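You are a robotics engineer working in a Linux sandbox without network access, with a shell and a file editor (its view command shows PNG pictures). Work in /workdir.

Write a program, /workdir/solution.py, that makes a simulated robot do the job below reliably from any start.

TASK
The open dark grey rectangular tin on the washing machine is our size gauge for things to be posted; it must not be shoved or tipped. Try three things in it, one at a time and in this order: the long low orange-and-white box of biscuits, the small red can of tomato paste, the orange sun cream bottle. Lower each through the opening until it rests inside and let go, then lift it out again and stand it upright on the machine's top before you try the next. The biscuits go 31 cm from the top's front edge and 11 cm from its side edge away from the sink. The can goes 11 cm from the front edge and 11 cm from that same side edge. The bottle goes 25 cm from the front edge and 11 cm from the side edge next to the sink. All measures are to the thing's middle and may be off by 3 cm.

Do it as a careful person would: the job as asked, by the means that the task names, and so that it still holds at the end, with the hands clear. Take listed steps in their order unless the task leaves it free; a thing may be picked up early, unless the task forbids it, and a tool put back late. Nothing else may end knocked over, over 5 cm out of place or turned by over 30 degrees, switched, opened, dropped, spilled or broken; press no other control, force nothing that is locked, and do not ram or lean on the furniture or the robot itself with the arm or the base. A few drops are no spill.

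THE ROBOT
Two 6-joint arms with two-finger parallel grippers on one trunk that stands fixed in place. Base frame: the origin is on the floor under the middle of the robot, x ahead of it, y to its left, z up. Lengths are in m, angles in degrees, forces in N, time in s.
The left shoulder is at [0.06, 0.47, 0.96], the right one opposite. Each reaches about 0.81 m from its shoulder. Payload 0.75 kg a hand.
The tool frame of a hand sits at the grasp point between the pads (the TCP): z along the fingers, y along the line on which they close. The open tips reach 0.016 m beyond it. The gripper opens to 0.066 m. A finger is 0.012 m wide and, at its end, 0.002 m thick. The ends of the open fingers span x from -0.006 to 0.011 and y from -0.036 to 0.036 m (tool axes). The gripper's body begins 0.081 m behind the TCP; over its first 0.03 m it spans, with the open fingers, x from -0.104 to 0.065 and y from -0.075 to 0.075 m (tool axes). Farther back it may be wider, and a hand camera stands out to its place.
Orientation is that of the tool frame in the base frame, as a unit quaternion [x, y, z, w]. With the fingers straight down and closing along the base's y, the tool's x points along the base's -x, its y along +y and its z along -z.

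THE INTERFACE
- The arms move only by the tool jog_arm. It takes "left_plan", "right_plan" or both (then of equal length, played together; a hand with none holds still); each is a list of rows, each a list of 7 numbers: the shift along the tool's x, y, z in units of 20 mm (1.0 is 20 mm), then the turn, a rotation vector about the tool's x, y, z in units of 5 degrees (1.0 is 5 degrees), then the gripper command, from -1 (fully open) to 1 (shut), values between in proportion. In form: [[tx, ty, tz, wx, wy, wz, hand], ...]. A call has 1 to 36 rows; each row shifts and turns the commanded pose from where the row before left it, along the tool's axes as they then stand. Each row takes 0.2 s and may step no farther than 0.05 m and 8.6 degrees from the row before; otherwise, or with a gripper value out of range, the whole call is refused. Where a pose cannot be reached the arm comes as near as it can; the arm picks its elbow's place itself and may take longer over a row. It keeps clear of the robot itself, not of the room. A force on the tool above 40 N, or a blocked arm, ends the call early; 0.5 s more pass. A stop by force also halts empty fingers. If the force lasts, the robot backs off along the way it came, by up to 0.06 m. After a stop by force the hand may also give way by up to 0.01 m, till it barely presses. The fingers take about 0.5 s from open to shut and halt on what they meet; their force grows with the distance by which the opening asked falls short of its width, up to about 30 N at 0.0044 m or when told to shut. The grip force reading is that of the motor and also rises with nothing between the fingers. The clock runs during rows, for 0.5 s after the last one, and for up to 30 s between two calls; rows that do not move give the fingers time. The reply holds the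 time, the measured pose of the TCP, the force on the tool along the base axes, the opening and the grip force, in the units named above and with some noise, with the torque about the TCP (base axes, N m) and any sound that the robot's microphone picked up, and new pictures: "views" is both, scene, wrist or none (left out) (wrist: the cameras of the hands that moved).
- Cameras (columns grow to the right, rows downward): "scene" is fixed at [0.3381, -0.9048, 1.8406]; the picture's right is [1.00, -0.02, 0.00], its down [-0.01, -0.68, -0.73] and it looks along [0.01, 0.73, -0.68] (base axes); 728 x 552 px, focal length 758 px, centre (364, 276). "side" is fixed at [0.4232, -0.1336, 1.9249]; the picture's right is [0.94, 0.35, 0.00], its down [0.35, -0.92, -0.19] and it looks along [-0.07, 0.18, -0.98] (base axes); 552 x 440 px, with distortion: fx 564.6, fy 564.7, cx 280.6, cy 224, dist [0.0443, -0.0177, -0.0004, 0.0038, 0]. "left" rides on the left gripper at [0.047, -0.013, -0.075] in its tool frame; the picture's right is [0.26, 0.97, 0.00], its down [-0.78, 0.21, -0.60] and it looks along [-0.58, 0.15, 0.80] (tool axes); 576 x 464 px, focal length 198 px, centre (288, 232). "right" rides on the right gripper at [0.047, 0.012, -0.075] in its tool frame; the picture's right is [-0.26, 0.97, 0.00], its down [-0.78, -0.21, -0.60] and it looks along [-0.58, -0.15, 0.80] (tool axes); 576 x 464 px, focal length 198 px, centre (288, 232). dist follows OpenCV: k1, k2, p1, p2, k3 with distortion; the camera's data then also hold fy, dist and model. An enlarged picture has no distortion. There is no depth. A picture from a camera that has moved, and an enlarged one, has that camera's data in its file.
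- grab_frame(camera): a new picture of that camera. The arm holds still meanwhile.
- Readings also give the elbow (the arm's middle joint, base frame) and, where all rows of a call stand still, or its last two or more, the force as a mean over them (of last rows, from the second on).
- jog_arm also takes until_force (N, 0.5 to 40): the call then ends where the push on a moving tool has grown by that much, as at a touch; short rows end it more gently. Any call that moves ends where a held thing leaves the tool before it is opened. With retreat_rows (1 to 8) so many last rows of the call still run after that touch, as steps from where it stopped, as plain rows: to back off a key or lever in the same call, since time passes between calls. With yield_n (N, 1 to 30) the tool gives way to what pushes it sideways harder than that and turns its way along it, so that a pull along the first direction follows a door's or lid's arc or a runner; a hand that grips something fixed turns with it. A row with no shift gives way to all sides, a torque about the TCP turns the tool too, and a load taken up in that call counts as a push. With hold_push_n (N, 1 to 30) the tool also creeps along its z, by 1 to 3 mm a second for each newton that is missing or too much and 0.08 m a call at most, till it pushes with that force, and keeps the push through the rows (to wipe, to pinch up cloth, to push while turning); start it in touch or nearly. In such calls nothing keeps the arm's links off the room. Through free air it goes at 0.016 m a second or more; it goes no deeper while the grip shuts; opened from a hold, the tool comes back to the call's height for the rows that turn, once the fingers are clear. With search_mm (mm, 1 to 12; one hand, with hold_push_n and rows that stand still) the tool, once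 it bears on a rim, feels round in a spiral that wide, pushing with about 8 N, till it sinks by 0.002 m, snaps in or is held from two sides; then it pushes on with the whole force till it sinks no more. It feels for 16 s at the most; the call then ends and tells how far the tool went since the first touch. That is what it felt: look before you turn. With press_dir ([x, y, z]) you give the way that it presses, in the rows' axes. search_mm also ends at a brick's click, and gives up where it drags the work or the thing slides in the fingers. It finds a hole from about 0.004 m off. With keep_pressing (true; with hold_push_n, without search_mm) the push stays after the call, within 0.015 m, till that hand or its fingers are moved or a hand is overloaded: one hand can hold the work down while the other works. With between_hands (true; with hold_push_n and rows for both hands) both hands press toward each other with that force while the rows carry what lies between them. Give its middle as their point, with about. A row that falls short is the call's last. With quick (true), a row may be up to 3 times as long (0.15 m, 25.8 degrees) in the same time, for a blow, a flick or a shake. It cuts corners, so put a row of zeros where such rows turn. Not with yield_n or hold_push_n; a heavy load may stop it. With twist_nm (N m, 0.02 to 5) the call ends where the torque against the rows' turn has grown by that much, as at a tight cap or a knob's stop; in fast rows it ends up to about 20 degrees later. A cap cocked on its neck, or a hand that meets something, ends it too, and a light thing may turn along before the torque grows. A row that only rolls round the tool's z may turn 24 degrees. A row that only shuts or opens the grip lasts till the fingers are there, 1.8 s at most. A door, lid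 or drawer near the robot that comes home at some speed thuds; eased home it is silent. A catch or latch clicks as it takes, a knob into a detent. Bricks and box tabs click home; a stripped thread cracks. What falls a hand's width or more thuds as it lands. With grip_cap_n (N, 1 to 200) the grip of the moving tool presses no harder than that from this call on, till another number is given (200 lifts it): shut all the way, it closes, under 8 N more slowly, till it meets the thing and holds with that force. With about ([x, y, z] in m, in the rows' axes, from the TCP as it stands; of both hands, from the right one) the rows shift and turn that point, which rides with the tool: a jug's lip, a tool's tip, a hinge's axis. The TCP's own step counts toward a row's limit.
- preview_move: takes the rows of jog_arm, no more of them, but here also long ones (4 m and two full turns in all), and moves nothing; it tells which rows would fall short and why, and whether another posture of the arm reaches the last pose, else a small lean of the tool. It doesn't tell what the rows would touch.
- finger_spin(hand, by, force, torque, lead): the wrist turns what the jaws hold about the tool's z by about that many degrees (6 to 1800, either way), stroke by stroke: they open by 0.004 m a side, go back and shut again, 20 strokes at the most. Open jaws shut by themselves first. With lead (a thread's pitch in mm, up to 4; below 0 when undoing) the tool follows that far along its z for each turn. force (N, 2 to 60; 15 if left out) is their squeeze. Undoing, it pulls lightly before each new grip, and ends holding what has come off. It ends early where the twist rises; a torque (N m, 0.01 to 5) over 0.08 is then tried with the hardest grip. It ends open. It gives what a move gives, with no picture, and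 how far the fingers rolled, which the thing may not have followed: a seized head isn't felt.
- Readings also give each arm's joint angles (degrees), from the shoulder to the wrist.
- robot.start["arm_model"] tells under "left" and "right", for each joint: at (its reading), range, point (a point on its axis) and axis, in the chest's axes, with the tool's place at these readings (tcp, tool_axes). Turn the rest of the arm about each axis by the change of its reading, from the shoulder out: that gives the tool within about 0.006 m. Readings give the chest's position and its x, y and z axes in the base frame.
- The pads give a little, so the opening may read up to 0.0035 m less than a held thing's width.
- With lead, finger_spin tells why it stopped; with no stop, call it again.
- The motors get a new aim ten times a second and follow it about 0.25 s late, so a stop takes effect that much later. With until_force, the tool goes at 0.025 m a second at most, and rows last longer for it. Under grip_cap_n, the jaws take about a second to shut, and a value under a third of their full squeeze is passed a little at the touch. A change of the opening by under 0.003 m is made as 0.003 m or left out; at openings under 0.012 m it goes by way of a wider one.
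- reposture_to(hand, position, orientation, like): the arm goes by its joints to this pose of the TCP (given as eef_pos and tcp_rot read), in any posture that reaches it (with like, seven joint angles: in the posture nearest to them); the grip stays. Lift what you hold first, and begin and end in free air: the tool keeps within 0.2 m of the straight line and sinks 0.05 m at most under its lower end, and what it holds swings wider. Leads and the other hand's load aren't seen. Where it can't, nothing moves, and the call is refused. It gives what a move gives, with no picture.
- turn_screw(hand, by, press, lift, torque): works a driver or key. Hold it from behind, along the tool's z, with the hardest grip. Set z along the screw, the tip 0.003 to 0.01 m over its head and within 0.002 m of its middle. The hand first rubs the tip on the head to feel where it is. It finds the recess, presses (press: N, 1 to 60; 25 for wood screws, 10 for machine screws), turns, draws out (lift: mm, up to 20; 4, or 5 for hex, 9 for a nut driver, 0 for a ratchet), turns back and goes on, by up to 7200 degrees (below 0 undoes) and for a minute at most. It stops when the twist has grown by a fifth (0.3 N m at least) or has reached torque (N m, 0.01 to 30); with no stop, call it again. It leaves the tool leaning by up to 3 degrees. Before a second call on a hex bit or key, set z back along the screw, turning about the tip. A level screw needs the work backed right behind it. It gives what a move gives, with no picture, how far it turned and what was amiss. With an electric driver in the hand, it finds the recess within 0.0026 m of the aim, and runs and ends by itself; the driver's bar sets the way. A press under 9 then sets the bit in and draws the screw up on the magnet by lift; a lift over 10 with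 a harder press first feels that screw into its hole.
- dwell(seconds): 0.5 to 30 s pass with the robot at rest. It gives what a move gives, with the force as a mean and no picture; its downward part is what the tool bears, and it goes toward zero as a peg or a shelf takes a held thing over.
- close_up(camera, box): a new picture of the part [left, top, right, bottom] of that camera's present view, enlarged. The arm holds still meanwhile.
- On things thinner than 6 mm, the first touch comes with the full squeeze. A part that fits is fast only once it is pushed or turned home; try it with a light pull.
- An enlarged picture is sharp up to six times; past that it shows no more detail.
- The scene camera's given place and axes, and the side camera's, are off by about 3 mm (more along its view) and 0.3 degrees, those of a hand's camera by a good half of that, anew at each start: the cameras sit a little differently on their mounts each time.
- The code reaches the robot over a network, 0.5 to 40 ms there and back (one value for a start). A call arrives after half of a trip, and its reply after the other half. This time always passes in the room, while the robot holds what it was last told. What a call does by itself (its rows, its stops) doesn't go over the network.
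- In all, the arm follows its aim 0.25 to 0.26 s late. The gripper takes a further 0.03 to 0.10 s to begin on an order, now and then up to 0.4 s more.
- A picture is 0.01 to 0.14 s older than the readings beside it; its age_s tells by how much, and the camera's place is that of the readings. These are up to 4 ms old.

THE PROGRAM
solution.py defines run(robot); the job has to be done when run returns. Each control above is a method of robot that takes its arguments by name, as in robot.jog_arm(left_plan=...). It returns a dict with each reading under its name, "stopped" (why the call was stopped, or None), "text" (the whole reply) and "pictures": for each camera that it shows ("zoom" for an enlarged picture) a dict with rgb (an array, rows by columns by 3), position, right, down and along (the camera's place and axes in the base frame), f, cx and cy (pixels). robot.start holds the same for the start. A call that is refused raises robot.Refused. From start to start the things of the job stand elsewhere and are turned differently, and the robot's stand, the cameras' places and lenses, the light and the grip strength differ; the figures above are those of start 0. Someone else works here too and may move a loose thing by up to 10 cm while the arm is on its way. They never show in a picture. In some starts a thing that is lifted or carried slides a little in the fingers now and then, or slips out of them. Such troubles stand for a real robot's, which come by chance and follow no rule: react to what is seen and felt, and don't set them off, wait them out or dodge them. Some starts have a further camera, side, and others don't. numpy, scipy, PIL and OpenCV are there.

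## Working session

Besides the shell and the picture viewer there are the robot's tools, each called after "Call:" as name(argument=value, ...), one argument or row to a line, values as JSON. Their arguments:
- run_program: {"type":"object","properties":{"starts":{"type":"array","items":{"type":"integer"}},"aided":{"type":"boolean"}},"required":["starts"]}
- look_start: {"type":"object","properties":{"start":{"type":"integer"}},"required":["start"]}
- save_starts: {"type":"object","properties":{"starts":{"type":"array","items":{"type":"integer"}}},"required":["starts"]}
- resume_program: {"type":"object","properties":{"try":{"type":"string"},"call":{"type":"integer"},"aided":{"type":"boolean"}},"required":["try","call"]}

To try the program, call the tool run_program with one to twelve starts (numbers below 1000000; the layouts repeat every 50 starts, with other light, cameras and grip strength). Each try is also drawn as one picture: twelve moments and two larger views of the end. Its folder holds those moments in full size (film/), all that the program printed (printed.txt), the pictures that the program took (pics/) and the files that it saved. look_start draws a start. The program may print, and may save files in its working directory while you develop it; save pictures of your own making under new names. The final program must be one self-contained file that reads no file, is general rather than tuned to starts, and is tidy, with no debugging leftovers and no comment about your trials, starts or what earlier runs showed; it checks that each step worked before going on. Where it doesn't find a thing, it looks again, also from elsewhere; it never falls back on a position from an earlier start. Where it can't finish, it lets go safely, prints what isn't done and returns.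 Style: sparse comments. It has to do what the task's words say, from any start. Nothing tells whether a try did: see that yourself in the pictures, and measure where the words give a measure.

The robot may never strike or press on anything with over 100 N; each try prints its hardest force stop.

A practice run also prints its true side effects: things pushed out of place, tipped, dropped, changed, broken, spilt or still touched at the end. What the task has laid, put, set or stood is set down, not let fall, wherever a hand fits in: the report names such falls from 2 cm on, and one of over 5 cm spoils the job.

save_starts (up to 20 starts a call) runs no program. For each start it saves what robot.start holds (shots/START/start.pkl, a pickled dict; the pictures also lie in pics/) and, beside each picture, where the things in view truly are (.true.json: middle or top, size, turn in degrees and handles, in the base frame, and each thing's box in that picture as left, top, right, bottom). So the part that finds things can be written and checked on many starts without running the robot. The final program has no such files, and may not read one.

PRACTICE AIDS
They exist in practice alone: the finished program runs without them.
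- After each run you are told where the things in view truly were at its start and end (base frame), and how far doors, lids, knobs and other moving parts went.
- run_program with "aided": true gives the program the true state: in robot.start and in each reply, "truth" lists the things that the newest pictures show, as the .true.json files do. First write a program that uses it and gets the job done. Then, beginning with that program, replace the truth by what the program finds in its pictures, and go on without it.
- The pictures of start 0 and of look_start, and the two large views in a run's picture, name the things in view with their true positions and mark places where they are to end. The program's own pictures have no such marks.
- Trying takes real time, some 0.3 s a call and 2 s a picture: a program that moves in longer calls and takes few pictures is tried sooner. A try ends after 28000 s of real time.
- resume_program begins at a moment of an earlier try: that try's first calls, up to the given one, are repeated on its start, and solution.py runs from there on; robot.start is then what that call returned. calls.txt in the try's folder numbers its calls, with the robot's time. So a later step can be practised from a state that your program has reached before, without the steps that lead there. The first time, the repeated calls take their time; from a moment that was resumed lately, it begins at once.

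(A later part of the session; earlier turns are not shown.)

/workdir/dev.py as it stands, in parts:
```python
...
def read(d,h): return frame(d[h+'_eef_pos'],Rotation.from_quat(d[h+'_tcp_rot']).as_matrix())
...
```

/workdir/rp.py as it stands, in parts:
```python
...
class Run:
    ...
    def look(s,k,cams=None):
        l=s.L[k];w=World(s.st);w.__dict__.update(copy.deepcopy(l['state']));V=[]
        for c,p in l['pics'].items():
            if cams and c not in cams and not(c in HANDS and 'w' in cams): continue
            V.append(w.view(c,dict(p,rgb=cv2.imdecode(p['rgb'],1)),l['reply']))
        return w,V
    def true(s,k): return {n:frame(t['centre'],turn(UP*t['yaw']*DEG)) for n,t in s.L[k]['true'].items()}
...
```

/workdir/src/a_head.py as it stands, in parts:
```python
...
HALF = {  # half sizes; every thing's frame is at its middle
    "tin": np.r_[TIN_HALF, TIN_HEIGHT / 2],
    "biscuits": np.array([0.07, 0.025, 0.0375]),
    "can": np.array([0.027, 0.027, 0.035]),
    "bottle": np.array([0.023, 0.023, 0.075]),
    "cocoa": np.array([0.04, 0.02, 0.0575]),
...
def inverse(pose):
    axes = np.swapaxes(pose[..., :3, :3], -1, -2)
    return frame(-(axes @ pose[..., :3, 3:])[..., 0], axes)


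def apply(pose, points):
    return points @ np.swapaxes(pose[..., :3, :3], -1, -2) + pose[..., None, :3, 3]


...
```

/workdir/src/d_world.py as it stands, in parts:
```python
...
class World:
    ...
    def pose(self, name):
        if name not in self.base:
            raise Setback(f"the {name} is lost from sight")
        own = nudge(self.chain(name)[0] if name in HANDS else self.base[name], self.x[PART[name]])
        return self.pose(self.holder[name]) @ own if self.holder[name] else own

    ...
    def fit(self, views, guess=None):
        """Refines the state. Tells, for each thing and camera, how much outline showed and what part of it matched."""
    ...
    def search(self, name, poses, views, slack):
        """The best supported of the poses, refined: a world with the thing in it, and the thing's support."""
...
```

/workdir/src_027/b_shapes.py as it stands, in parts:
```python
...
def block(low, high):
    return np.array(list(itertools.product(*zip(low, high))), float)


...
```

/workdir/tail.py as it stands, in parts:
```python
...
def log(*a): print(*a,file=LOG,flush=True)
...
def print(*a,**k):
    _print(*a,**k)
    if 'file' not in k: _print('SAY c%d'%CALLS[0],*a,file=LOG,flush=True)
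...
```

View /workdir/runs/028_start69/film.png

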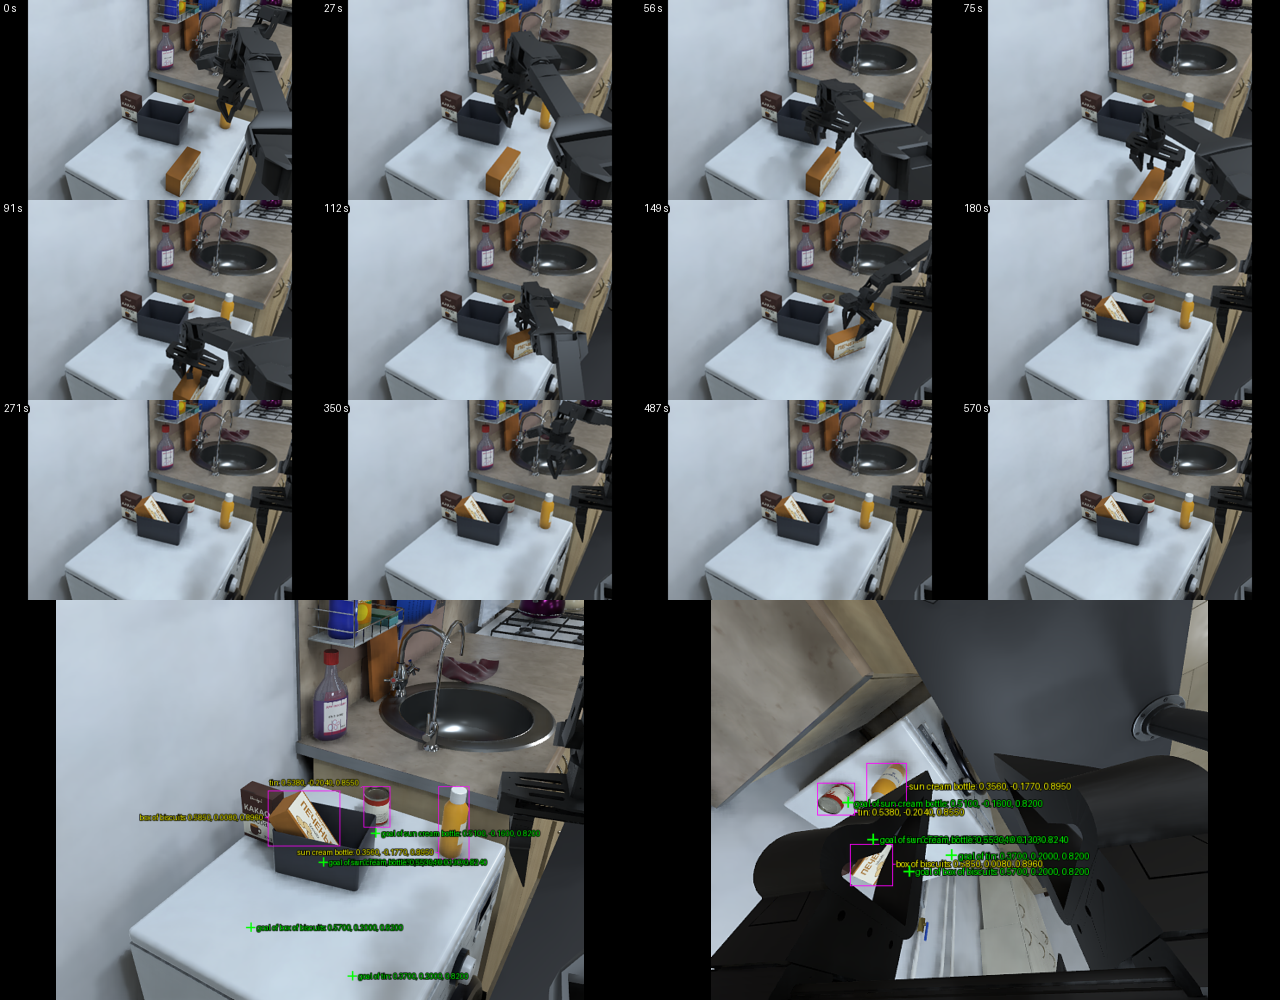

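```bash
cd /workdir && awk '/LOOK 6 /,/LOOK 19 /' runs/028_start68/log.txt | cut -c1-215 | head -120
```

```text
LOOK 6 c51 t87.7 cpu 0.2 left [ 0.1  0.4  0.1  0.  -0.  -0. ] 17/0.86  G[al 11 lev 20 roll 1.5 pitch 21.6] | top 24/0.97 | tin 21/0.96 e(-7 4 0 -0.4d) | bis* 18/0.94 e(-6 5 -1 -0.1d tilt 1/0) | can 9/0.84 e(-6 4 0) 
     clear -23.3 true tin [0.51, -0.006, 0.87] -86.0
    c53 t100.0 l n52 tcp [ 495.5   28.9 1044.8] lag [ 0.4  1.8 -4.7  0.3  0.5  0.2] str 0.599 w 47.4 gf 14 F 25 q 44.3 29.6 tau -1.4 -2.1 P -2
LOOK 7 c57 t101.0 cpu 0.2 left [-0.3 -1.5 -2.  -0.4 -0.1  0.1] 23/0.82  G[al 12 lev 19 roll 0.6 pitch 24.9] | top 22/0.97 | tin 14/0.98 e(-6 4 0 -0.3d) | bis* 18/0.93 e(-5 4 -0 -0.2d tilt 8/7) | can 13/0.86 e(-6 4 0
     clear 100.0 true tin [0.51, -0.006, 0.87] -86.0
  creep from 153.5 to 114.0
    c58 t102.7 l n1 tcp [ 492.8   23.6 1026. ] lag [-1.2 -0.2 -2.   0.2  0.1  0. ] str 0.598 w 47.4 gf 14 F 26 q 45.8 29.8 tau -1.1 -2.4 P -4
    c59 t103.6 l n1 tcp [ 494.8   24.9 1012. ] lag [-0.9  0.1 -3.8  0.2  0.4  0. ] str 0.598 w 47.4 gf 14 F 3 q 47.1 29.8 tau -0.4 0.5 P -3
    c60 t104.3 l n1 tcp [ 495.3   25.  1008.9] lag [-1.1  0.2 -1.2  0.3  0.3  0.2] str 0.598 w 47.4 gf 14 F 9 q 47.4 29.9 tau -1.3 -0.4 P -0
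  crept to 118.9 (114.0) in 3, off [-0.6  0.1  0.   0.2 -0.4  0.3]
LOOK 8 c64 t105.3 cpu 0.2 left [-0.4 -0.5 -0.2  0.1 -0.1 -0.1] 24/0.90  G[al 12 lev 19 roll 0.1 pitch 24.9] | top 21/0.97 | tin 14/0.98 e(-6 4 0 -0.3d) | bis* 19/0.94 e(-6 3 -0 -0.1d tilt 5/3) | can 13/0.82 e(-6 4 0
     clear 72.0 true tin [0.51, -0.006, 0.87] -86.0
  creep from 116.2 to 55.0
    c65 t106.8 l n1 tcp [495.3  24.4 985.8] lag [-1.3  1.   0.4  0.1  0.2  0.2] str 0.597 w 47.4 gf 14 F 6 q 48.7 31.6 tau -0.9 1.1 P -0
    c66 t107.5 l n1 tcp [497.3  21.5 964.9] lag [-0.9 -0.5 -0.1  0.   0.5  0.2] str 0.597 w 47.4 gf 14 F 9 q 51.0 31.0 tau -2.3 0.2 P 4
    c67 t108.2 l n1 tcp [498.8  20.7 953.7] lag [-0.2 -1.7 -0.4  0.   0.4 -0.2] str 0.596 w 47.4 gf 14 F 30 q 52.7 29.8 tau -2.4 -2.2 P 2
    c68 t109.0 l n1 tcp [498.2  21.6 947.5] lag [-0.5 -1.8 -0.8 -0.   0.4 -0.2] str 0.595 w 47.1 gf 14 F 12 q 52.7 30.7 tau -1.2 -0.7 P -1
  crept to 56.6 (55.0) in 4, off [-0.3 -0.2 -0.  -0.1 -0.1 -0.2]
LOOK 9 c72 t110.0 cpu 0.6 left [-0.3 -0.8 -0.4  0.1  0.   0.2] 14/0.75  G[al 2 lev 14 roll -2.7 pitch 19.5] | top 20/0.98 | tin 13/0.77 e(-6 -5 0 0.3d) | bis* 15/0.67 e(-8 2 8 -0.6d tilt 6/35) | can 9/0.84 e(-6 4 0)
     clear 29.1 true tin [0.508, 0.006, 0.87] -88.0
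  creep from 61.5 to 20.0
    c73 t111.8 l n1 tcp [500.4  19.1 931.1] lag [ 1.2  0.6  4.6 -0.2  0.3 -0.2] str 0.595 w 47.1 gf 14 F 21 q 54.2 30.8 tau -4.9 0.2 P 14
    c74 t112.6 l n1 tcp [501.6  13.9 931. ] lag [ 3.6 -1.5 18.5 -1.6 -0.7  0.1] str 0.594 w 47.4 gf 14 F 16 q 54.2 31.0 tau -8.2 3.1 P 30
    c75 t113.3 l n1 tcp [500.8  16.2 931. ] lag [ 2.6  0.9 -1.6 -0.1  0.   0.2] str 0.599 w 47.1 gf 14 F 29 q 55.8 27.5 tau -2.1 -2.3 P 0
SAY c75 Trying again: the left hand met something 0.026 m early.
  creep from 0.0 to 25.0
    c76 t114.2 l n1 tcp [500.2  15.7 937.1] lag [  1.    1.2 -22.7   1.4   1.7   0.2] str 0.600 w 47.1 gf 14 F 21 q 55.8 26.2 tau 4.6 0.1 P -23
    c77 t115.0 l n1 tcp [499.2  16.5 943.5] lag [  0.5   0.6 -38.1   2.5   2.7  -0.1] str 0.600 w 47.1 gf 14 F 11 q 55.4 25.8 tau 6.6 -3.1 P -33
    c78 t115.7 l n1 tcp [499.8  16.3 964.1] lag [  0.9  -0.3 -32.8   1.9   2.4   0.1] str 0.601 w 47.1 gf 14 F 10 q 53.7 25.6 tau 5.5 -3.1 P -29
  crept to 33.3 (25.0) in 3, off [ 0.9 -1.8  0.1  0.2  0.4  0.1]
LOOK 10 c82 t116.7 cpu 0.4 left [-0.2 -0.1 -0.1  0.1 -0.1  0. ] 20/0.73  G[al 4 lev 14 roll -1.8 pitch 17.8] | top 20/0.96 | tin 13/0.83 e(-6 -4 0 -1.3d) | bis* 15/0.66 e(-8 1 5 -2.6d tilt 9/45) | can 13/0.88 e(-6 4
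     clear 42.2 true tin [0.508, 0.008, 0.87] -87.0
  creep from 36.4 to 76.0
    c83 t118.0 l n1 tcp [500.1  17.8 985. ] lag [  3.   -1.  -36.6   2.3   2.8   0. ] str 0.601 w 47.1 gf 14 F 11 q 53.2 22.8 tau 6.7 -3.3 P -34
    c84 t118.8 l n1 tcp [ 498.7   19.1 1012.1] lag [  4.4  -1.7 -34.    2.1   2.6   0.3] str 0.602 w 47.1 gf 14 F 11 q 50.7 22.9 tau 6.7 -3.5 P -34
  crept to 81.6 (76.0) in 2, off [ 2.5 -1.6  0.1  0.3  0.3  0.4]
LOOK 11 c88 t119.8 cpu 0.4 left [ 0.2 -0.   0.3  0.1  0.  -0.1] 19/0.64  G[al 3 lev 13 roll -1.6 pitch 20.8] | top 21/0.97 | tin 13/0.80 e(-6 -4 0 -1.4d) | bis* 15/0.67 e(-6 2 7 -4.4d tilt 9/42) | can 13/0.82 e(-6 4
     clear 79.8 true tin [0.508, 0.008, 0.87] -87.0
    c89 t122.9 l n8 tcp [ 495.2   21.5 1015.8] lag [  3.5  -1.5 -29.    2.1   2.1  -0.1] str 0.599 w 47.1 gf 14 F 34 q 48.8 25.7 tau 6.5 0.7 P -29
LOOK 12 c93 t123.9 cpu 0.4 left [ 0.1 -0.1 -0.1 -0.  -0.   0.1] 18/0.67  G[al 3 lev 12 roll -1.2 pitch 21.1] | top 21/0.98 | tin 13/0.82 e(-6 -4 0 -1.5d) | bis* 15/0.66 e(-7 2 8 -4.1d tilt 8/42) | can 13/0.84 e(-6 4
     clear 80.9 true tin [0.508, 0.008, 0.87] -87.0
  creep from 132.3 to 118.0
    c94 t125.8 l n1 tcp [ 493.6   22.1 1007. ] lag [ 2.4  0.1 -4.   0.4  0.5  0.3] str 0.598 w 47.1 gf 13 F 24 q 48.7 27.6 tau -1.0 -2.3 P -4
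    c95 t126.5 l n1 tcp [ 493.9   21.2 1005.8] lag [ 2.5 -0.  -0.5  0.1  0.4  0.4] str 0.597 w 47.1 gf 14 F 5 q 48.7 27.7 tau -1.0 1.1 P 0
  crept to 122.2 (118.0) in 2, off [ 0.6 -0.3  0.  -0.1  0.4  0.5]
LOOK 13 c99 t127.5 cpu 0.4 left [-0.1 -0.  -0.2  0.  -0.   0. ] 18/0.70  G[al 3 lev 12 roll -1.1 pitch 20.6] | top 21/0.98 | tin 13/0.82 e(-6 -3 0 -1.5d) | bis* 15/0.65 e(-6 2 8 -3.6d tilt 8/43) | can 13/0.83 e(-6 4
     clear 70.5 true tin [0.508, 0.008, 0.87] -87.0
  creep from 121.4 to 55.0
    c100 t129.2 l n1 tcp [495.5  20.7 982.7] lag [ 2.6  0.9  1.4 -0.   0.2  0.2] str 0.596 w 47.1 gf 14 F 6 q 49.8 29.6 tau -1.0 1.1 P -0
    c101 t129.9 l n1 tcp [496.1  19.7 959.7] lag [2.5 1.6 0.6 0.  0.5 0.2] str 0.595 w 47.1 gf 14 F 5 q 51.7 30.0 tau -1.4 1.1 P 2
    c102 t130.6 l n1 tcp [496.1  18.5 948.8] lag [ 1.9  1.6  1.2 -0.   0.2  0.4] str 0.595 w 47.1 gf 14 F 5 q 51.8 31.8 tau -1.4 1.2 P 2
    c103 t131.4 l n1 tcp [495.7  18.7 939. ] lag [ 1.2  2.  -1.8  0.   0.2  0.3] str 0.595 w 47.1 gf 14 F 18 q 51.9 33.5 tau -1.6 -1.2 P -0
  crept to 55.0 (55.0) in 4, off [-1.3  0.8 -0.  -0.2 -0.3 -0.1]
LOOK 14 c107 t132.5 cpu 0.7 left [ 0.4 -0.4  0.1  0.1  0.1  0.1] 11/0.77  G[al 2 lev 2 roll -1.1 pitch 8.1] | top 21/0.97 | tin 13/0.84 e(-6 -3 0 -1.0d) | bis* 13/0.69 e(-7 -1 18 -2.6d tilt 16/46) | can 6/0.87 e(-6 
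     clear 21.8 true tin [0.508, 0.008, 0.87] -87.0
  creep from 0.0 to 53.6
    c108 t134.1 l n1 tcp [497.   16.6 956.5] lag [ 1.2  1.1 -7.1  0.6  0.9  0.4] str 0.597 w 47.1 gf 13 F 30 q 52.3 29.6 tau -0.8 -3.0 P -5
    c109 t134.8 l n1 tcp [496.2  17.3 971.5] lag [  2.4  -0.6 -16.8   0.9   1.4  -0. ] str 0.598 w 47.1 gf 14 F 19 q 52.2 26.9 tau 1.9 -3.0 P -15
    c110 t135.6 l n1 tcp [495.7  18.  993.7] lag [  3.4  -2.  -16.5   1.2   1.7   0. ] str 0.598 w 47.1 gf 13 F 17 q 52.1 23.1 tau 2.4 -3.3 P -17
  crept to 56.9 (53.6) in 3, off [ 1.8 -2.2  0.1  0.5  0.7 -0. ]
    c111 t138.4 l n10 tcp [ 495.9   24.7 1036.2] lag [  2.6   0.4 -11.2   0.9   1.2   0.2] str 0.599 w 47.1 gf 14 F 18 q 46.0 26.5 tau 2.4 1.0 P -13
LOOK 15 c115 t139.5 cpu 0.3 left [-0.4 -0.   0.2 -0.  -0.1 -0.1] 18/0.77  G[al 1 lev 2 roll 0.0 pitch 7.8] | top 21/0.98 | tin 16/0.80 e(-6 -3 -0 -0.9d) | bis* 15/0.57 e(-9 -1 17 -13.5d tilt 20/47) | can 13/0.87 e(-
     clear 98.3 true tin [0.508, 0.008, 0.87] -87.0
  creep from 164.6 to 128.0
    c116 t141.0 l n1 tcp [ 494.    23.6 1018.3] lag [ 0.7  0.7 -7.2  0.4  1.   0.6] str 0.598 w 47.1 gf 14 F 12 q 46.0 29.6 tau 1.0 0.9 P -8
    c117 t141.8 l n1 tcp [ 494.3   22.6 1013.5] lag [-0.7  0.6 -1.5  0.1  0.8  0.3] str 0.597 w 47.1 gf 14 F 13 q 46.4 29.6 tau -1.2 -0.8 P -1
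    c118 t142.5 l n1 tcp [ 495.3   22.9 1005.8] lag [-1.   0.9 -0.8 -0.1  0.6  0.1] str 0.597 w 47.1 gf 14 F 7 q 46.5 30.9 tau -0.4 1.0 P -2
    c119 t143.2 l n1 tcp [497.1  23.5 999.2] lag [ 0.2  2.  -2.6  0.3  0.4  0.3] str 0.597 w 47.1 gf 14 F 33 q 46.9 31.3 tau -1.8 -2.8 P -1
  crept to 127.2 (128.0) in 4, off [ 0.9  1.4 -0.1 -0.  -0.4  0.2]
LOOK 16 c123 t144.2 cpu 0.3 left [ 0.1  0.1  0.1 -0.   0.   0. ] 14/0.70  G[al 2 lev 2 roll 0.9 pitch 8.0] | top 20/0.98 | tin 15/0.83 e(-6 -3 -0 -1.1d) | bis* 14/0.52 e(-9 -1 18 -13.5d tilt 17/50) | can 10/0.74 e(-
     clear 65.1 true tin [0.508, 0.008, 0.87] -87.0
  creep from 127.4 to 55.0
    c124 t145.7 l n1 tcp [497.2  21.4 978.8] lag [ 0.2  2.2  1.5 -0.   0.4  0.5] str 0.596 w 47.1 gf 13 F 5 q 48.8 31.2 tau -1.4 1.2 P 2
    c125 t146.4 l n1 tcp [498.9  19.9 952.4] lag [ 1.2  2.2 -0.1  0.1  0.6  0.3] str 0.596 w 47.1 gf 13 F 6 q 51.2 31.4 tau -1.5 0.1 P 1
    c126 t147.2 l n1 tcp [500.1  18.2 935.4] lag [ 2.5  1.3 -3.6  0.2  0.5  0.2] str 0.595 w 47.1 gf 14 F 30 q 52.9 31.1 tau -0.8 -3.0 P -5
    c127 t148.0 l n1 tcp [500.4  16.9 934.2] lag [ 3.9 -0.3  0.8 -0.3  0.   0.4] str 0.594 w 47.1 gf 14 F 26 q 52.9 31.5 tau -1.6 3.6 P 5
    c128 t148.8 l n1 tcp [499.9  18.  933.9] lag [ 4.6 -0.6  9.  -0.9 -0.7  0.5] str 0.593 w 47.1 gf 14 F 7 q 52.0 33.3 tau -2.4 0.6 P 5
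    c129 t150.0 l n1 tcp [499.7  18.4 933.7] lag [ 5.3 -0.8 17.  -1.3 -1.3  0.5] str 0.592 w 46.2 gf 14 F 24 q 52.1 33.1 tau -6.0 0.5 P 18
    c130 t150.9 l n1 tcp [495.6  20.7 933.8] lag [ 1.   1.5 -2.8  0.3  0.3 -0. ] str 0.598 w 46.5 gf 15 F 32 q 54.0 29.0 tau -1.5 -2.9 P -2
SAY c130 Trying again: the left hand met something 0.006 m early.
  creep from 0.0 to 25.0
    c131 t151.6 l n1 tcp [495.8  19.8 934.3] lag [  0.3   1.3 -26.5   1.7   2.    0.1] str 0.598 w 46.5 gf 14 F 23 q 54.2 28.5 tau 5.5 -0.2 P -26
    c132 t152.3 l n1 tcp [494.2  19.4 949.3] lag [ -0.2  -0.7 -36.1   2.4   2.7   0. ] str 0.599 w 46.5 gf 13 F 11 q 53.5 27.1 tau 6.4 -3.2 P -33
    c133 t153.1 l n1 tcp [494.3  19.5 966.9] lag [ -0.5  -2.5 -30.8   1.9   2.3  -0.1] str 0.599 w 46.5 gf 14 F 10 q 52.1 26.7 tau 5.4 -3.0 P -28
  crept to 33.4 (25.0) in 3, off [ 0.2 -2.7  0.1  0.2  0.4 -0. ]
LOOK 17 c137 t154.1 cpu 0.5 left [0.3 0.  0.3 0.1 0.1 0.1] 12/0.78  G[al 4 lev 0 roll 1.1 pitch 7.3] | top 20/0.99 | tin 14/0.85 e(-6 -3 -0 -1.2d) | bis* 13/0.50 e(-7 0 18 -11.4d tilt 13/53) | can 6/0.86 e(-6 4 0) |
     clear 39.5 true tin [0.508, 0.008, 0.87] -87.0
  creep from 35.4 to 64.0
    c138 t155.4 l n1 tcp [493.8  20.7 990.1] lag [ -0.   -4.5 -32.6   2.    2.4  -0.3] str 0.600 w 46.5 gf 14 F 12 q 50.6 25.5 tau 6.3 -2.3 P -31
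    c139 t156.2 l n1 tcp [494.3  22.8 999.2] lag [  0.9  -4.4 -33.6   2.3   2.7  -0.1] str 0.600 w 46.5 gf 15 F 12 q 50.4 24.1 tau 6.9 -3.6 P -35
  crept to 65.9 (64.0) in 2, off [ 1.6 -0.8  0.2  0.7  0.7  0.2]
LOOK 18 c143 t157.2 cpu 0.4 left [-0.2 -0.2  0.  -0.   0.  -0.1] 13/0.77  G[al 3 lev 1 roll 0.7 pitch 7.6] | top 20/0.99 | tin 16/0.82 e(-6 -3 -0 -1.2d) | bis* 13/0.51 e(-8 -1 18 -13.3d tilt 15/52) | can 8/0.86 e(-6
     clear 64.8 true tin [0.508, 0.008, 0.87] -87.0
    c145 t167.9 l n44 tcp [414.2 211.5 991.3] lag [  0.3  -3.1 -11.9   0.5   1.7  -0.1] str 0.483 w 46.2 gf 14 F 20 q 13.7 85.1 tau 4.9 1.1 P -14
LOOK 19 c149 t168.9 cpu 4.5 left [ 0.2  0.6  3.  -0.   0.3 -0.2] 15/0.93  G[al 10 lev 20 roll -1.3 pitch 22.8] | top 23/0.98 | tin 20/0.96 e(-6 4 0 -0.9d) | bis* 17/0.90 e(-4 5 -1 -0.1d tilt 17/17) | can 6/0.89 e(-6
```

```bash
cd /workdir && awk '/LOOK 15 /,/LOOK 22 /' runs/028_start69/log.txt | cut -c1-250 | head -50
```

```text
LOOK 15 c118 t150.2 cpu 0.2 right [-0.2  0.   0.   0.1 -0.   0.1] 15/0.97  | top 19/0.98 | tin 29/0.94 e(-5 2 0 0.2d) | bis 22/0.94 e(-6 3 0 -0.8d) | can 13/0.77 e(-7 2 0) | bot 2/0.79 e(-7 2 -0) | coc 16/0.85 e(-6 2 0 -0.2d)
     clear -37.3 true tin [0.552, -0.016, 0.87] -170.0
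  creep from 12.3 to 0.0
    c119 t151.4 r n1 tcp [349.8 -19.8 898.4] lag [ 0.9  0.1  8.5  0.5 -0.3  0.5] str 0.472 w 66.0 gf 0 F 6 q 25.7 88.5 tau -2.5 0.7 P 5
    c120 t152.1 r n1 tcp [350.1 -19.6 892.8] lag [ 0.4 -0.3  7.2  0.2  0.1  0.1] str 0.472 w 66.0 gf 0 F 8 q 26.4 88.6 tau -2.4 -0.1 P 4
    c121 t152.9 r n1 tcp [351.5 -17.1 891. ] lag [ 1.5  1.5  7.4  0.5 -0.2  0.2] str 0.471 w 66.0 gf 0 F 6 q 26.7 88.5 tau -2.1 1.9 P 5
    c122 t153.6 r n1 tcp [351.9 -17.3 890.5] lag [ 2.6  2.7  8.9  0.6 -0.6  0.1] str 0.470 w 66.0 gf 0 F 7 q 26.7 88.6 tau -2.0 2.1 P 5
    c123 t154.4 r n1 tcp [349.8 -18.6 887.5] lag [ 1.6  2.8  5.8  0.6 -0.2 -0. ] str 0.469 w 66.0 gf 0 F 5 q 26.7 89.1 tau -1.0 1.4 P 1
  crept to -2.4 (0.0) in 5, off [-0.8  0.3  0.   0.   0.1 -0.1]
    c124 t157.3 r n7 tcp [349.7 -19.1 886.7] lag [ 1.5  2.3  5.1  0.7 -0.2  0.2] str 0.469 w 48.3 gf 14 F 4 q 26.7 89.3 tau -1.6 0.8 P 3
  creep from 0.0 to 25.0
    c125 t158.3 r n1 tcp [348.8 -21.  887.6] lag [ -2.5  -4.  -20.9  -1.9   1.4  -0.2] str 0.474 w 48.3 gf 14 F 12 q 26.7 89.0 tau 4.5 -3.6 P -22
    c126 t159.1 r n1 tcp [349.3 -19.3 906.9] lag [ -3.   -4.2 -26.5  -2.4   1.6  -0.1] str 0.481 w 48.3 gf 14 F 12 q 25.5 86.8 tau 5.7 -3.5 P -26
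    c127 t160.3 r n1 tcp [351.2 -17.5 917.9] lag [ -1.7  -2.9 -23.5  -2.2   1.4   0.2] str 0.483 w 48.0 gf 14 F 16 q 24.8 85.9 tau 5.3 -0.3 P -21
  crept to 31.1 (25.0) in 3, off [ 1.5  1.6  0.1 -0.3  0.   0.2]
LOOK 16 c131 t161.4 cpu 1.6 right [ 0.  -0.4 -0.3 -0.  -0.1  0.2] 12/0.94  G[al 14 lev 47 roll -0.1 pitch 26.6] | top 19/0.98 | tin 28/0.93 e(-5 2 0 0.3d) | bis* 20/0.93 e(-5 2 -1 -0.1d tilt 4/4) | can 14/0.80 e(-7 2 0) | bot 2/0.85 e(-7 2 -0) | coc 
     clear -20.9 true tin [0.552, -0.016, 0.87] -170.0
   !! call 132 stopped in row 34 (right hand): the held thing left the tool; the commanded pose is now the measured one ['heard: thud']
    c132 t170.8 r n44 tcp [ 486.2  -28.7 1138.2] lag [0. 0. 0. 0. 0. 0.] str 0.597 w 28.5 gf 0 F 13 q 35.5 30.2 tau -0.7 -1.2 P -4
SAY c132 Starting afresh with the biscuits: the biscuits slipped out of the fingers.
    c133 t172.2 r n3 tcp [ 486.2  -28.6 1138.8] lag [0.  0.1 0.6 0.1 0.  0. ] str 0.597 w 40.2 gf 0 F 22 q 35.5 30.1 tau -0.3 -2.3 P -6
    c135 t184.3 r n55 tcp [ 124.8 -227.2 1149.8] lag [-0.2  1.2 -0.4  0.6 -1.1  0. ] str 0.464 w 40.2 gf 0 F 16 q -18.4 91.7 tau 3.2 1.4 P -4
LOOK 17 c138 t185.3 cpu 16.7 side   | top 19/0.98 | tin 23/0.79 e(-6 2 0 -0.1d) | can 14/0.82 e(-7 2 0) | bot 13/0.81 e(-6 2 -0) | coc 16/0.79 e(-6 2 0 -0.1d)
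     clear 100.0 true tin [0.553, -0.013, 0.87] -169.0
    c139 t206.1 l n17 tcp [ 342.4  186.  1099.8] lag [-1.7 -0.4 -0.2 -0.2  0.5 -0.5] str 0.533 w 66.0 gf 0 F 17 q 11.1 68.2 tau -2.1 -1.7 P 2
LOOK 18 c143 t207.1 cpu 22.8 left [ 0.1  0.4 -0.1 -0.1 -0.2 -0.2] 9/0.88  | top 19/0.98 | tin 23/0.76 e(-5 2 0 0.1d) | can 6/0.73 e(-7 3 0) | bot 8/0.83 e(-6 2 -0) | coc 16/0.79 e(-6 2 0 -0.1d)
     clear 100.0 true tin [0.553, -0.013, 0.87] -169.0
    c144 t234.0 l n16 tcp [ 126.8  223.8 1145.2] lag [ 1.9 -4.8 -4.8  0.3  0.1  0.4] str 0.467 w 66.0 gf 0 F 16 q -15.9 90.5 tau 3.0 1.5 P -4
    c145 t240.5 r n29 tcp [ 313.4  -93.2 1110.8] lag [-1.4 -1.1 10.7  1.2 -1.2  0.5] str 0.570 w 40.2 gf 0 F 8 q 21.5 50.4 tau -2.2 0.2 P 4
LOOK 19 c149 t241.6 cpu 22.9 right [-0.7 -0.5 -1.5  0.5 -0.3 -0. ] 19/0.82  | top 24/0.98 | tin 27/0.80 e(-5 2 0 0.1d) | can 17/0.85 e(-7 2 0) | bot 18/0.74 e(-6 2 -0) | coc 18/0.79 e(-6 2 0 -0.1d)
     clear 100.0 true tin [0.553, -0.013, 0.87] -169.0
    c150 t270.7 r n27 tcp [ 125.8 -228.9 1149.4] lag [ 0.8 -0.5 -0.8  0.4 -1.  -0.1] str 0.467 w 40.2 gf 0 F 15 q -17.9 91.0 tau 2.3 1.9 P -3
    c151 t276.1 l n24 tcp [ 452.4  274.1 1097.6] lag [-1.5 -1.3 -2.4 -0.3  0.3 -0.4] str 0.564 w 66.0 gf 0 F 21 q 20.4 54.9 tau -2.7 -1.6 P 3
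LOOK 20 c155 t277.1 cpu 22.3 left [-0.4  0.4 -1.   0.4 -0.1  0.2] 6/0.91  | top 15/0.99 | tin 19/0.83 e(-5 2 0 0.1d) | bis 9/0.26 e(-47 -25 -36 -3.1d) | can 6/0.72 e(-6 3 0) | bot 8/0.82 e(-6 2 -0) | coc 9/0.69 e(-6 2 0 -0.0d)
     clear 100.0 true tin [0.553, -0.013, 0.87] -169.0
    c156 t305.0 l n24 tcp [ 127.3  222.7 1145.5] lag [ 2.4 -5.9 -4.5  0.7 -0.1  0.3] str 0.467 w 66.0 gf 0 F 15 q -15.7 90.1 tau 3.4 1.0 P -5
    c157 t309.8 r n21 tcp [ 401.6 -203.8 1106.8] lag [-2.2 -1.7  6.9  1.  -0.6  0.6] str 0.558 w 40.2 gf 0 F 24 q 17.5 57.1 tau -2.4 -2.2 P 2
LOOK 21 c161 t310.8 cpu 4.1 right [-1.5 -0.5  0.3 -0.   0.3  0.1] 17/0.83  | top 22/0.99 | tin 28/0.83 e(-5 2 0 0.1d) | bis 5/0.52 e(-46 -25 -36 -2.5d) | can 19/0.82 e(-7 3 0) | bot 18/0.80 e(-6 1 -0) | coc 16/0.79 e(-6 2 0 -0.0d)
     clear 100.0 true tin [0.553, -0.013, 0.87] -169.0
FALLEN biscuits in tin frame [-9.8 -3.7 -9.6] axis [ -5.3 -93.8  34.2] true tilt 90 cpu 7
PLAN c161 t311 biscuits halfway right cost 4008.7 roll -9 pitch -3 depth 22
SAY c161 Starting afresh with the biscuits: no safe way to take the biscuits.
    c162 t326.9 r n20 tcp [ 125.3 -226.1 1149.2] lag [ 0.4  2.3 -0.9  0.4 -0.9 -0. ] str 0.467 w 40.2 gf 0 F 16 q -17.4 90.7 tau 2.6 1.8 P -3
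LOOK 22 c165 t328.0 cpu 2.9 side   | top 19/0.98 | tin 23/0.79 e(-5 2 0 0.1d) | bis 4/0.59 e(-46 -25 -36 -2.4d) | can 14/0.85 e(-7 3 0) | bot 13/0.81 e(-6 1 -0) | coc 16/0.79 e(-6 2 0 -0.1d)
```

```bash
cd /workdir && export OMP_NUM_THREADS=1 OPENBLAS_NUM_THREADS=1; python3 rp.py 028_start68 "[8,9,10,14]" biscuits; cat > t22.py <<'E'
import re,glob
for d in sorted(glob.glob('/workdir/runs/01[46]_*')+glob.glob('/workdir/runs/02[78]_*')):
    prev=None;name=None;out=[]
    for l in open(d+'/log.txt'):
        if l.startswith('PLAN'):
            p=l.split(); name=p[3]; prev=None
            m=re.search(r'pitch (-?\d+) depth (-?\d+)',l)
            if m: prev=({'biscuits':37.5,'can':35,'bottle':75}[name]-float(m[2]),float(m[1]),None)
        if l.startswith('LOOK') and 'G[' in l:
            m=re.search(r'G\[al (\S+) lev (\S+) roll (\S+) pitch (\S+)\]',l); t=re.search(r'tilt (\d+)/(\d+)',l)
            cur=(float(m[2]),float(m[4]),float(m[1]))
            if prev and (abs(cur[0]-prev[0])>4 or abs(cur[1]-prev[1])>7 or (t and abs(int(t[1])-int(t[2]))>8)):
                out.append('%s L%s lev %.0f>%.0f pitch %.0f>%.0f tilt %s'%(name[:3],l.split()[1],prev[0],cur[0],prev[1],cur[1],t and t[0][5:]))
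            prev=cur
        if 'slipped' in l: out.append('SLIP '+name[:3]+' (lev %.0f)'%prev[0])
    if out: print(d[14:],' | '.join(out)[:420])
E
python3 t22.py
```

```text
8 {'top': '21/0.97', 'tin': '14/0.98', 'biscuits': '19/0.94', 'can': '13/0.82', 'bottle': '14/0.84', 'cocoa': '26/0.98', 'scene': '47/0.95', 'side': '36/0.94', 'left eye': '24/0.90'}
9 {'top': '20/0.98', 'tin': '14/0.75', 'biscuits': '17/0.50', 'can': '9/0.84', 'bottle': '12/0.84', 'cocoa': '23/0.98', 'scene': '44/0.85', 'side': '35/0.86', 'left eye': '16/0.71'}
10 {'top': '20/0.96', 'tin': '13/0.83', 'biscuits': '15/0.66', 'can': '13/0.88', 'bottle': '13/0.84', 'cocoa': '24/0.96', 'scene': '45/0.90', 'side': '34/0.91', 'left eye': '20/0.73'}
14 {'top': '21/0.97', 'tin': '13/0.85', 'biscuits': '12/0.60', 'can': '6/0.86', 'bottle': '12/0.85', 'cocoa': '22/0.97', 'scene': '42/0.90', 'side': '34/0.91', 'left eye': '11/0.65'}
014_start16 bis L17 lev 21>26 pitch -0>-0 tilt 2/1
014_start4 bis L7 lev 22>30 pitch -2>0 tilt 2/3 | SLIP bis (lev 20) | bis L25 lev 20>36 pitch 0>4 tilt 6/9 | bot L65 lev 22>28 pitch 37>35 tilt 1/0
014_start9 bot L52 lev 23>10 pitch 32>32 tilt 1/0
016_start17 SLIP bis (lev 20) | bis L23 lev 18>13 pitch 13>11 tilt 1/0 | can L32 lev 13>7 pitch 8>8 tilt 0/0 | bot L69 lev 21>41 pitch 35>34 tilt 1/1 | SLIP bot (lev 41)
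016_start18 bot L66 lev 29>31 pitch 29>21 tilt 9/2
016_start20 SLIP bis (lev 20) | bis L23 lev 20>9 pitch 5>3 tilt 1/0 | bot L61 lev 26>32 pitch 24>21 tilt 3/1
016_start22 SLIP bis (lev 21)
016_start24 SLIP can (lev 12)
016_start26 bis L7 lev 20>25 pitch -1>0 tilt 2/3
027_start31 bot L54 lev 24>29 pitch 20>21 tilt 1/1
027_start33 SLIP can (lev 19) | SLIP can (lev 11) | can L48 lev 19>17 pitch 3>3 tilt 16/1 | can L49 lev 17>17 pitch 3>4 tilt 20/7 | can L50 lev 17>13 pitch 4>19 tilt 14/12 | bot L76 lev 24>17 pitch 27>25 tilt 1/0
027_start34 bot L53 lev 20>26 pitch 35>36 tilt 4/4
027_start36 bot L54 lev 24>7 pitch 28>25 tilt 1/0
027_start37 bot L44 lev 25>20 pitch 20>19 tilt 0/0
027_start38 can L33 lev 13>6 pitch 1>-0 tilt 1/0 | bot L62 lev 24>19 pitch 29>27 tilt 0/1
028_start51 can L43 lev 12>6 pitch 1>0 tilt 3/0
028_start54 bot L46 lev 20>10 pitch 35>34 tilt 1/1
028_start68 bis L9 lev 19>14 pitch 25>20 tilt 6/35 | bis L10 lev 14>14 pitch 20>18 tilt 9/45 | bis L11 lev 14>13 pitch 18>21 tilt 9/42 | bis L12 lev 13>12 pitch 21>21 tilt 8/42 | bis L13 lev 12>12 pitch 21>21 tilt 8/43 | bis L14 lev 12>2 pitch 21>8 tilt 16/46 | bis L15 lev 2>2 pitch 8>8 tilt 20/47 | bis L16 lev 2>2 pitch 8>8 tilt 17/50 | bis L17 lev 2>0 pitch 8>7 tilt 13/53 | bis L18 lev 0>1 pitch 7>8 tilt 15/52 | bis L19 lev 1>
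028_start69 bis L16 lev 22>47 pitch 24>27 tilt 4/4 | SLIP bis (lev 47)
028_start72 bis L7 lev 19>26 pitch -0>0 tilt 2/4 | SLIP bis (lev 20) | SLIP can (lev 13) | bot L57 lev 24>9 pitch 20>19 tilt 0/0 | bot L68 lev 23>28 pitch 36>36 tilt 1/0
028_start73 bis L7 lev 20>25 pitch 14>16 tilt 13/13
028_start75 SLIP bis (lev 19) | SLIP bis (lev 19) | can L57 lev 13>19 pitch 14>10 tilt 5/0 | can L58 lev 19>38 pitch 10>14 tilt 4/4 | bot L95 lev 26>20 pitch 31>29 tilt 0/0
028_start76 bot L62 lev 24>18 pitch 34>33 tilt 0/0
```

View /workdir/v/a.png

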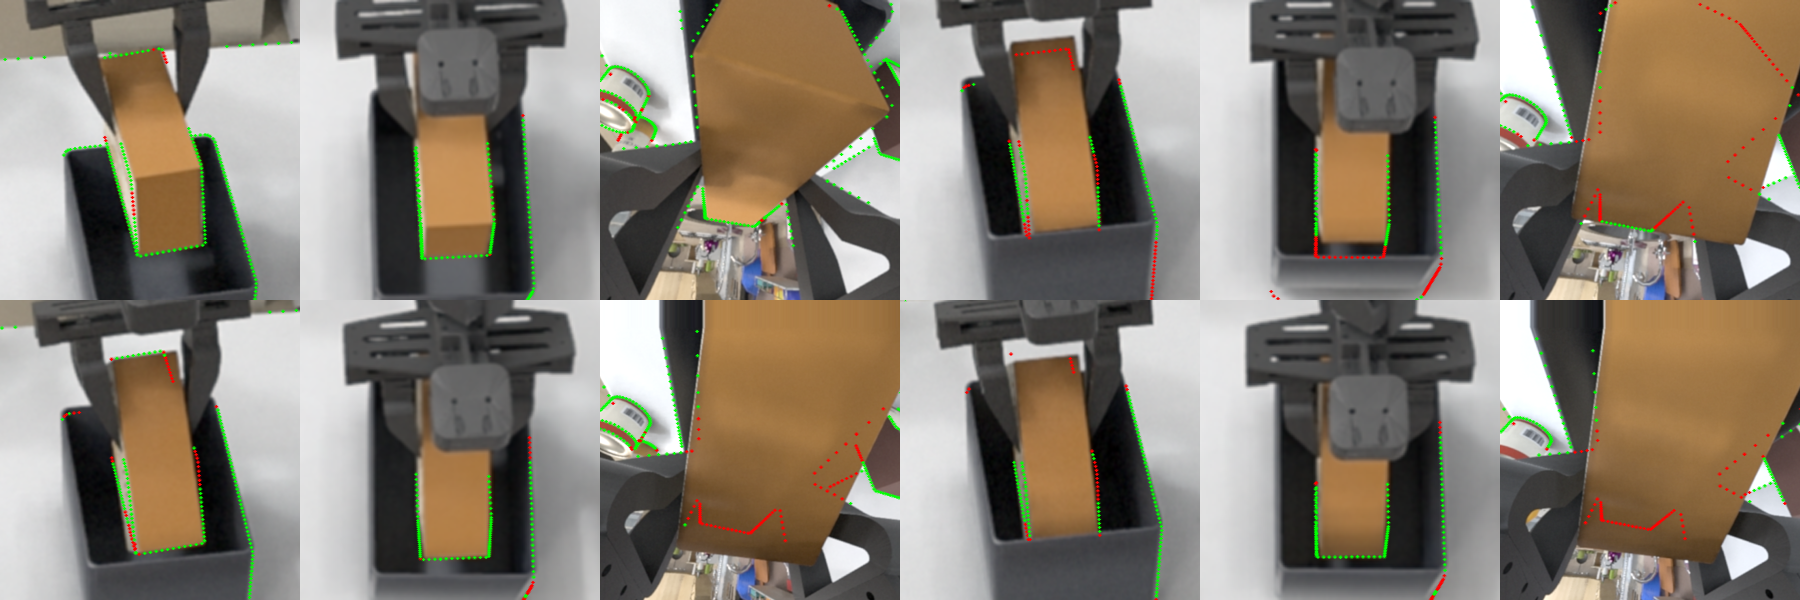

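```bash
cd /workdir && export OMP_NUM_THREADS=1 OPENBLAS_NUM_THREADS=1; cat > t21.py <<'E'
from rp import *
import re
np.set_printoptions(precision=1,suppress=True,linewidth=200)
for d in sorted(glob.glob('runs/02[78]_*')):
    d=d[5:]; R=Run(d); txt=open(R.dir+'/log.txt').read().split('\n'); ks=[]; on=False
    for l in txt:
        if l.startswith('PLAN'): on='biscuits tin' in l; cost=l.split()[7]; c0=cost if on else None
        if on and l.startswith('LOOK') and 'bis*' in l: ks.append((int(l.split()[1]),c0))
    out=[]
    for k,c0 in ks:
        Tt=R.true(k); z=(inverse(Tt['tin'])@Tt['biscuits'])[2,3]
        if not 0.03<z<0.125 or np.linalg.norm((Tt['tin']-Tt['biscuits'])[:2,3])>.04: continue
        w,V=R.look(k); w.fit(V)
        P=inverse(w.pose('tin'))@w.pose('biscuits')
        pts=apply(P,block(-HALF['biscuits'],HALF['biscuits'])); low=pts[np.argsort(pts[:,2])[:4]]
        out.append('L%d z%.0f x%+.0f low[%.1f %.1f] top[%.1f %.1f]'%(k,z*1e3,P[0,3]*1e3,82+low[:,0].min()*1e3,82-low[:,0].max()*1e3,82+pts[:,0].min()*1e3,82-pts[:,0].max()*1e3))
    print(d[-2:],ks[0][1] if ks else '',' | '.join(out[:2]))
E
python3 t21.py
```

```text
31 11.7 L8 z100 x+10 low[20.7 3.3] top[20.7 0.8] | L9 z50 x+6 low[18.3 5.5] top[18.3 5.4]
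32 13.9 L8 z107 x+7 low[16.2 7.5] top[16.2 2.4] | L9 z50 x+8 low[18.8 4.9] top[18.8 2.9]
33 20.0 L8 z107 x+12 low[20.4 3.0] top[20.4 -4.4] | L9 z49 x+9 low[18.8 5.1] top[18.8 1.0]
34 18.6 L8 z105 x+10 low[19.4 3.5] top[19.4 -0.4] | L9 z48 x+8 low[19.0 4.8] top[19.0 3.7]
35 25.2 L8 z110 x+11 low[18.2 3.5] top[18.2 -3.3] | L9 z49 x+10 low[19.0 3.4] top[19.0 -1.7]
36 18.0 L8 z108 x-9 low[4.5 18.7] top[1.5 18.7] | L9 z46 x-8 low[5.2 18.3] top[1.5 18.3]
37 11.5 L8 z104 x-9 low[3.8 20.2] top[1.5 20.2] | L9 z46 x-6 low[5.5 18.4] top[5.5 18.2]
38 11.6 L8 z97 x+1 low[12.3 11.6] top[12.3 9.6] | L9 z49 x-1 low[11.0 12.5] top[11.0 12.1]
39 12.0 L8 z108 x-7 low[5.4 18.0] top[3.2 18.0] | L9 z49 x-7 low[5.7 18.0] top[4.5 18.0]
50 11.3 L8 z92 x-0 low[11.5 12.4] top[11.5 11.5] | L9 z47 x+1 low[13.3 10.7] top[13.1 10.7]
51 12.1 L8 z101 x+3 low[14.9 8.8] top[14.9 8.0] | L9 z43 x+6 low[18.0 5.7] top[17.6 5.7]
54 11.7 L9 z123 x-3 low[9.5 14.3] top[7.9 14.3] | L10 z102 x-1 low[12.3 11.7] top[10.1 11.7]
57 13.7 L8 z102 x-9 low[5.3 18.6] top[0.6 18.6] | L9 z44 x-6 low[6.8 17.3] top[4.3 17.3]
65 28.2 L8 z108 x-10 low[2.8 18.3] top[-2.5 18.3] | L9 z45 x-8 low[4.7 16.4] top[-0.0 16.4]
68 19.7 L8 z108 x+11 low[20.7 2.3] top[20.7 -1.5] | L9 z45 x+6 low[14.1 9.8] top[14.1 3.0]
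69 21.9 
72 11.6 L7 z117 x-2 low[10.9 11.8] top[8.1 11.8] | L8 z102 x-1 low[11.9 12.1] top[10.5 12.1]
73 18.9 L8 z110 x+7 low[15.1 7.5] top[15.1 1.3] | L9 z47 x+7 low[16.5 6.5] top[16.5 2.7]
75 22.8 L23 z108 x-13 low[2.8 21.7] top[-4.0 21.7] | L24 z45 x-9 low[4.0 20.1] top[1.5 20.1]
76 11.4 L8 z98 x+0 low[12.7 11.2] top[11.5 11.2] | L9 z48 x-0 low[12.7 11.2] top[10.7 11.2]
80 15.6 L8 z107 x-9 low[7.7 16.0] top[-2.0 16.0] | L9 z46 x-9 low[6.6 17.4] top[-0.0 17.4]
```

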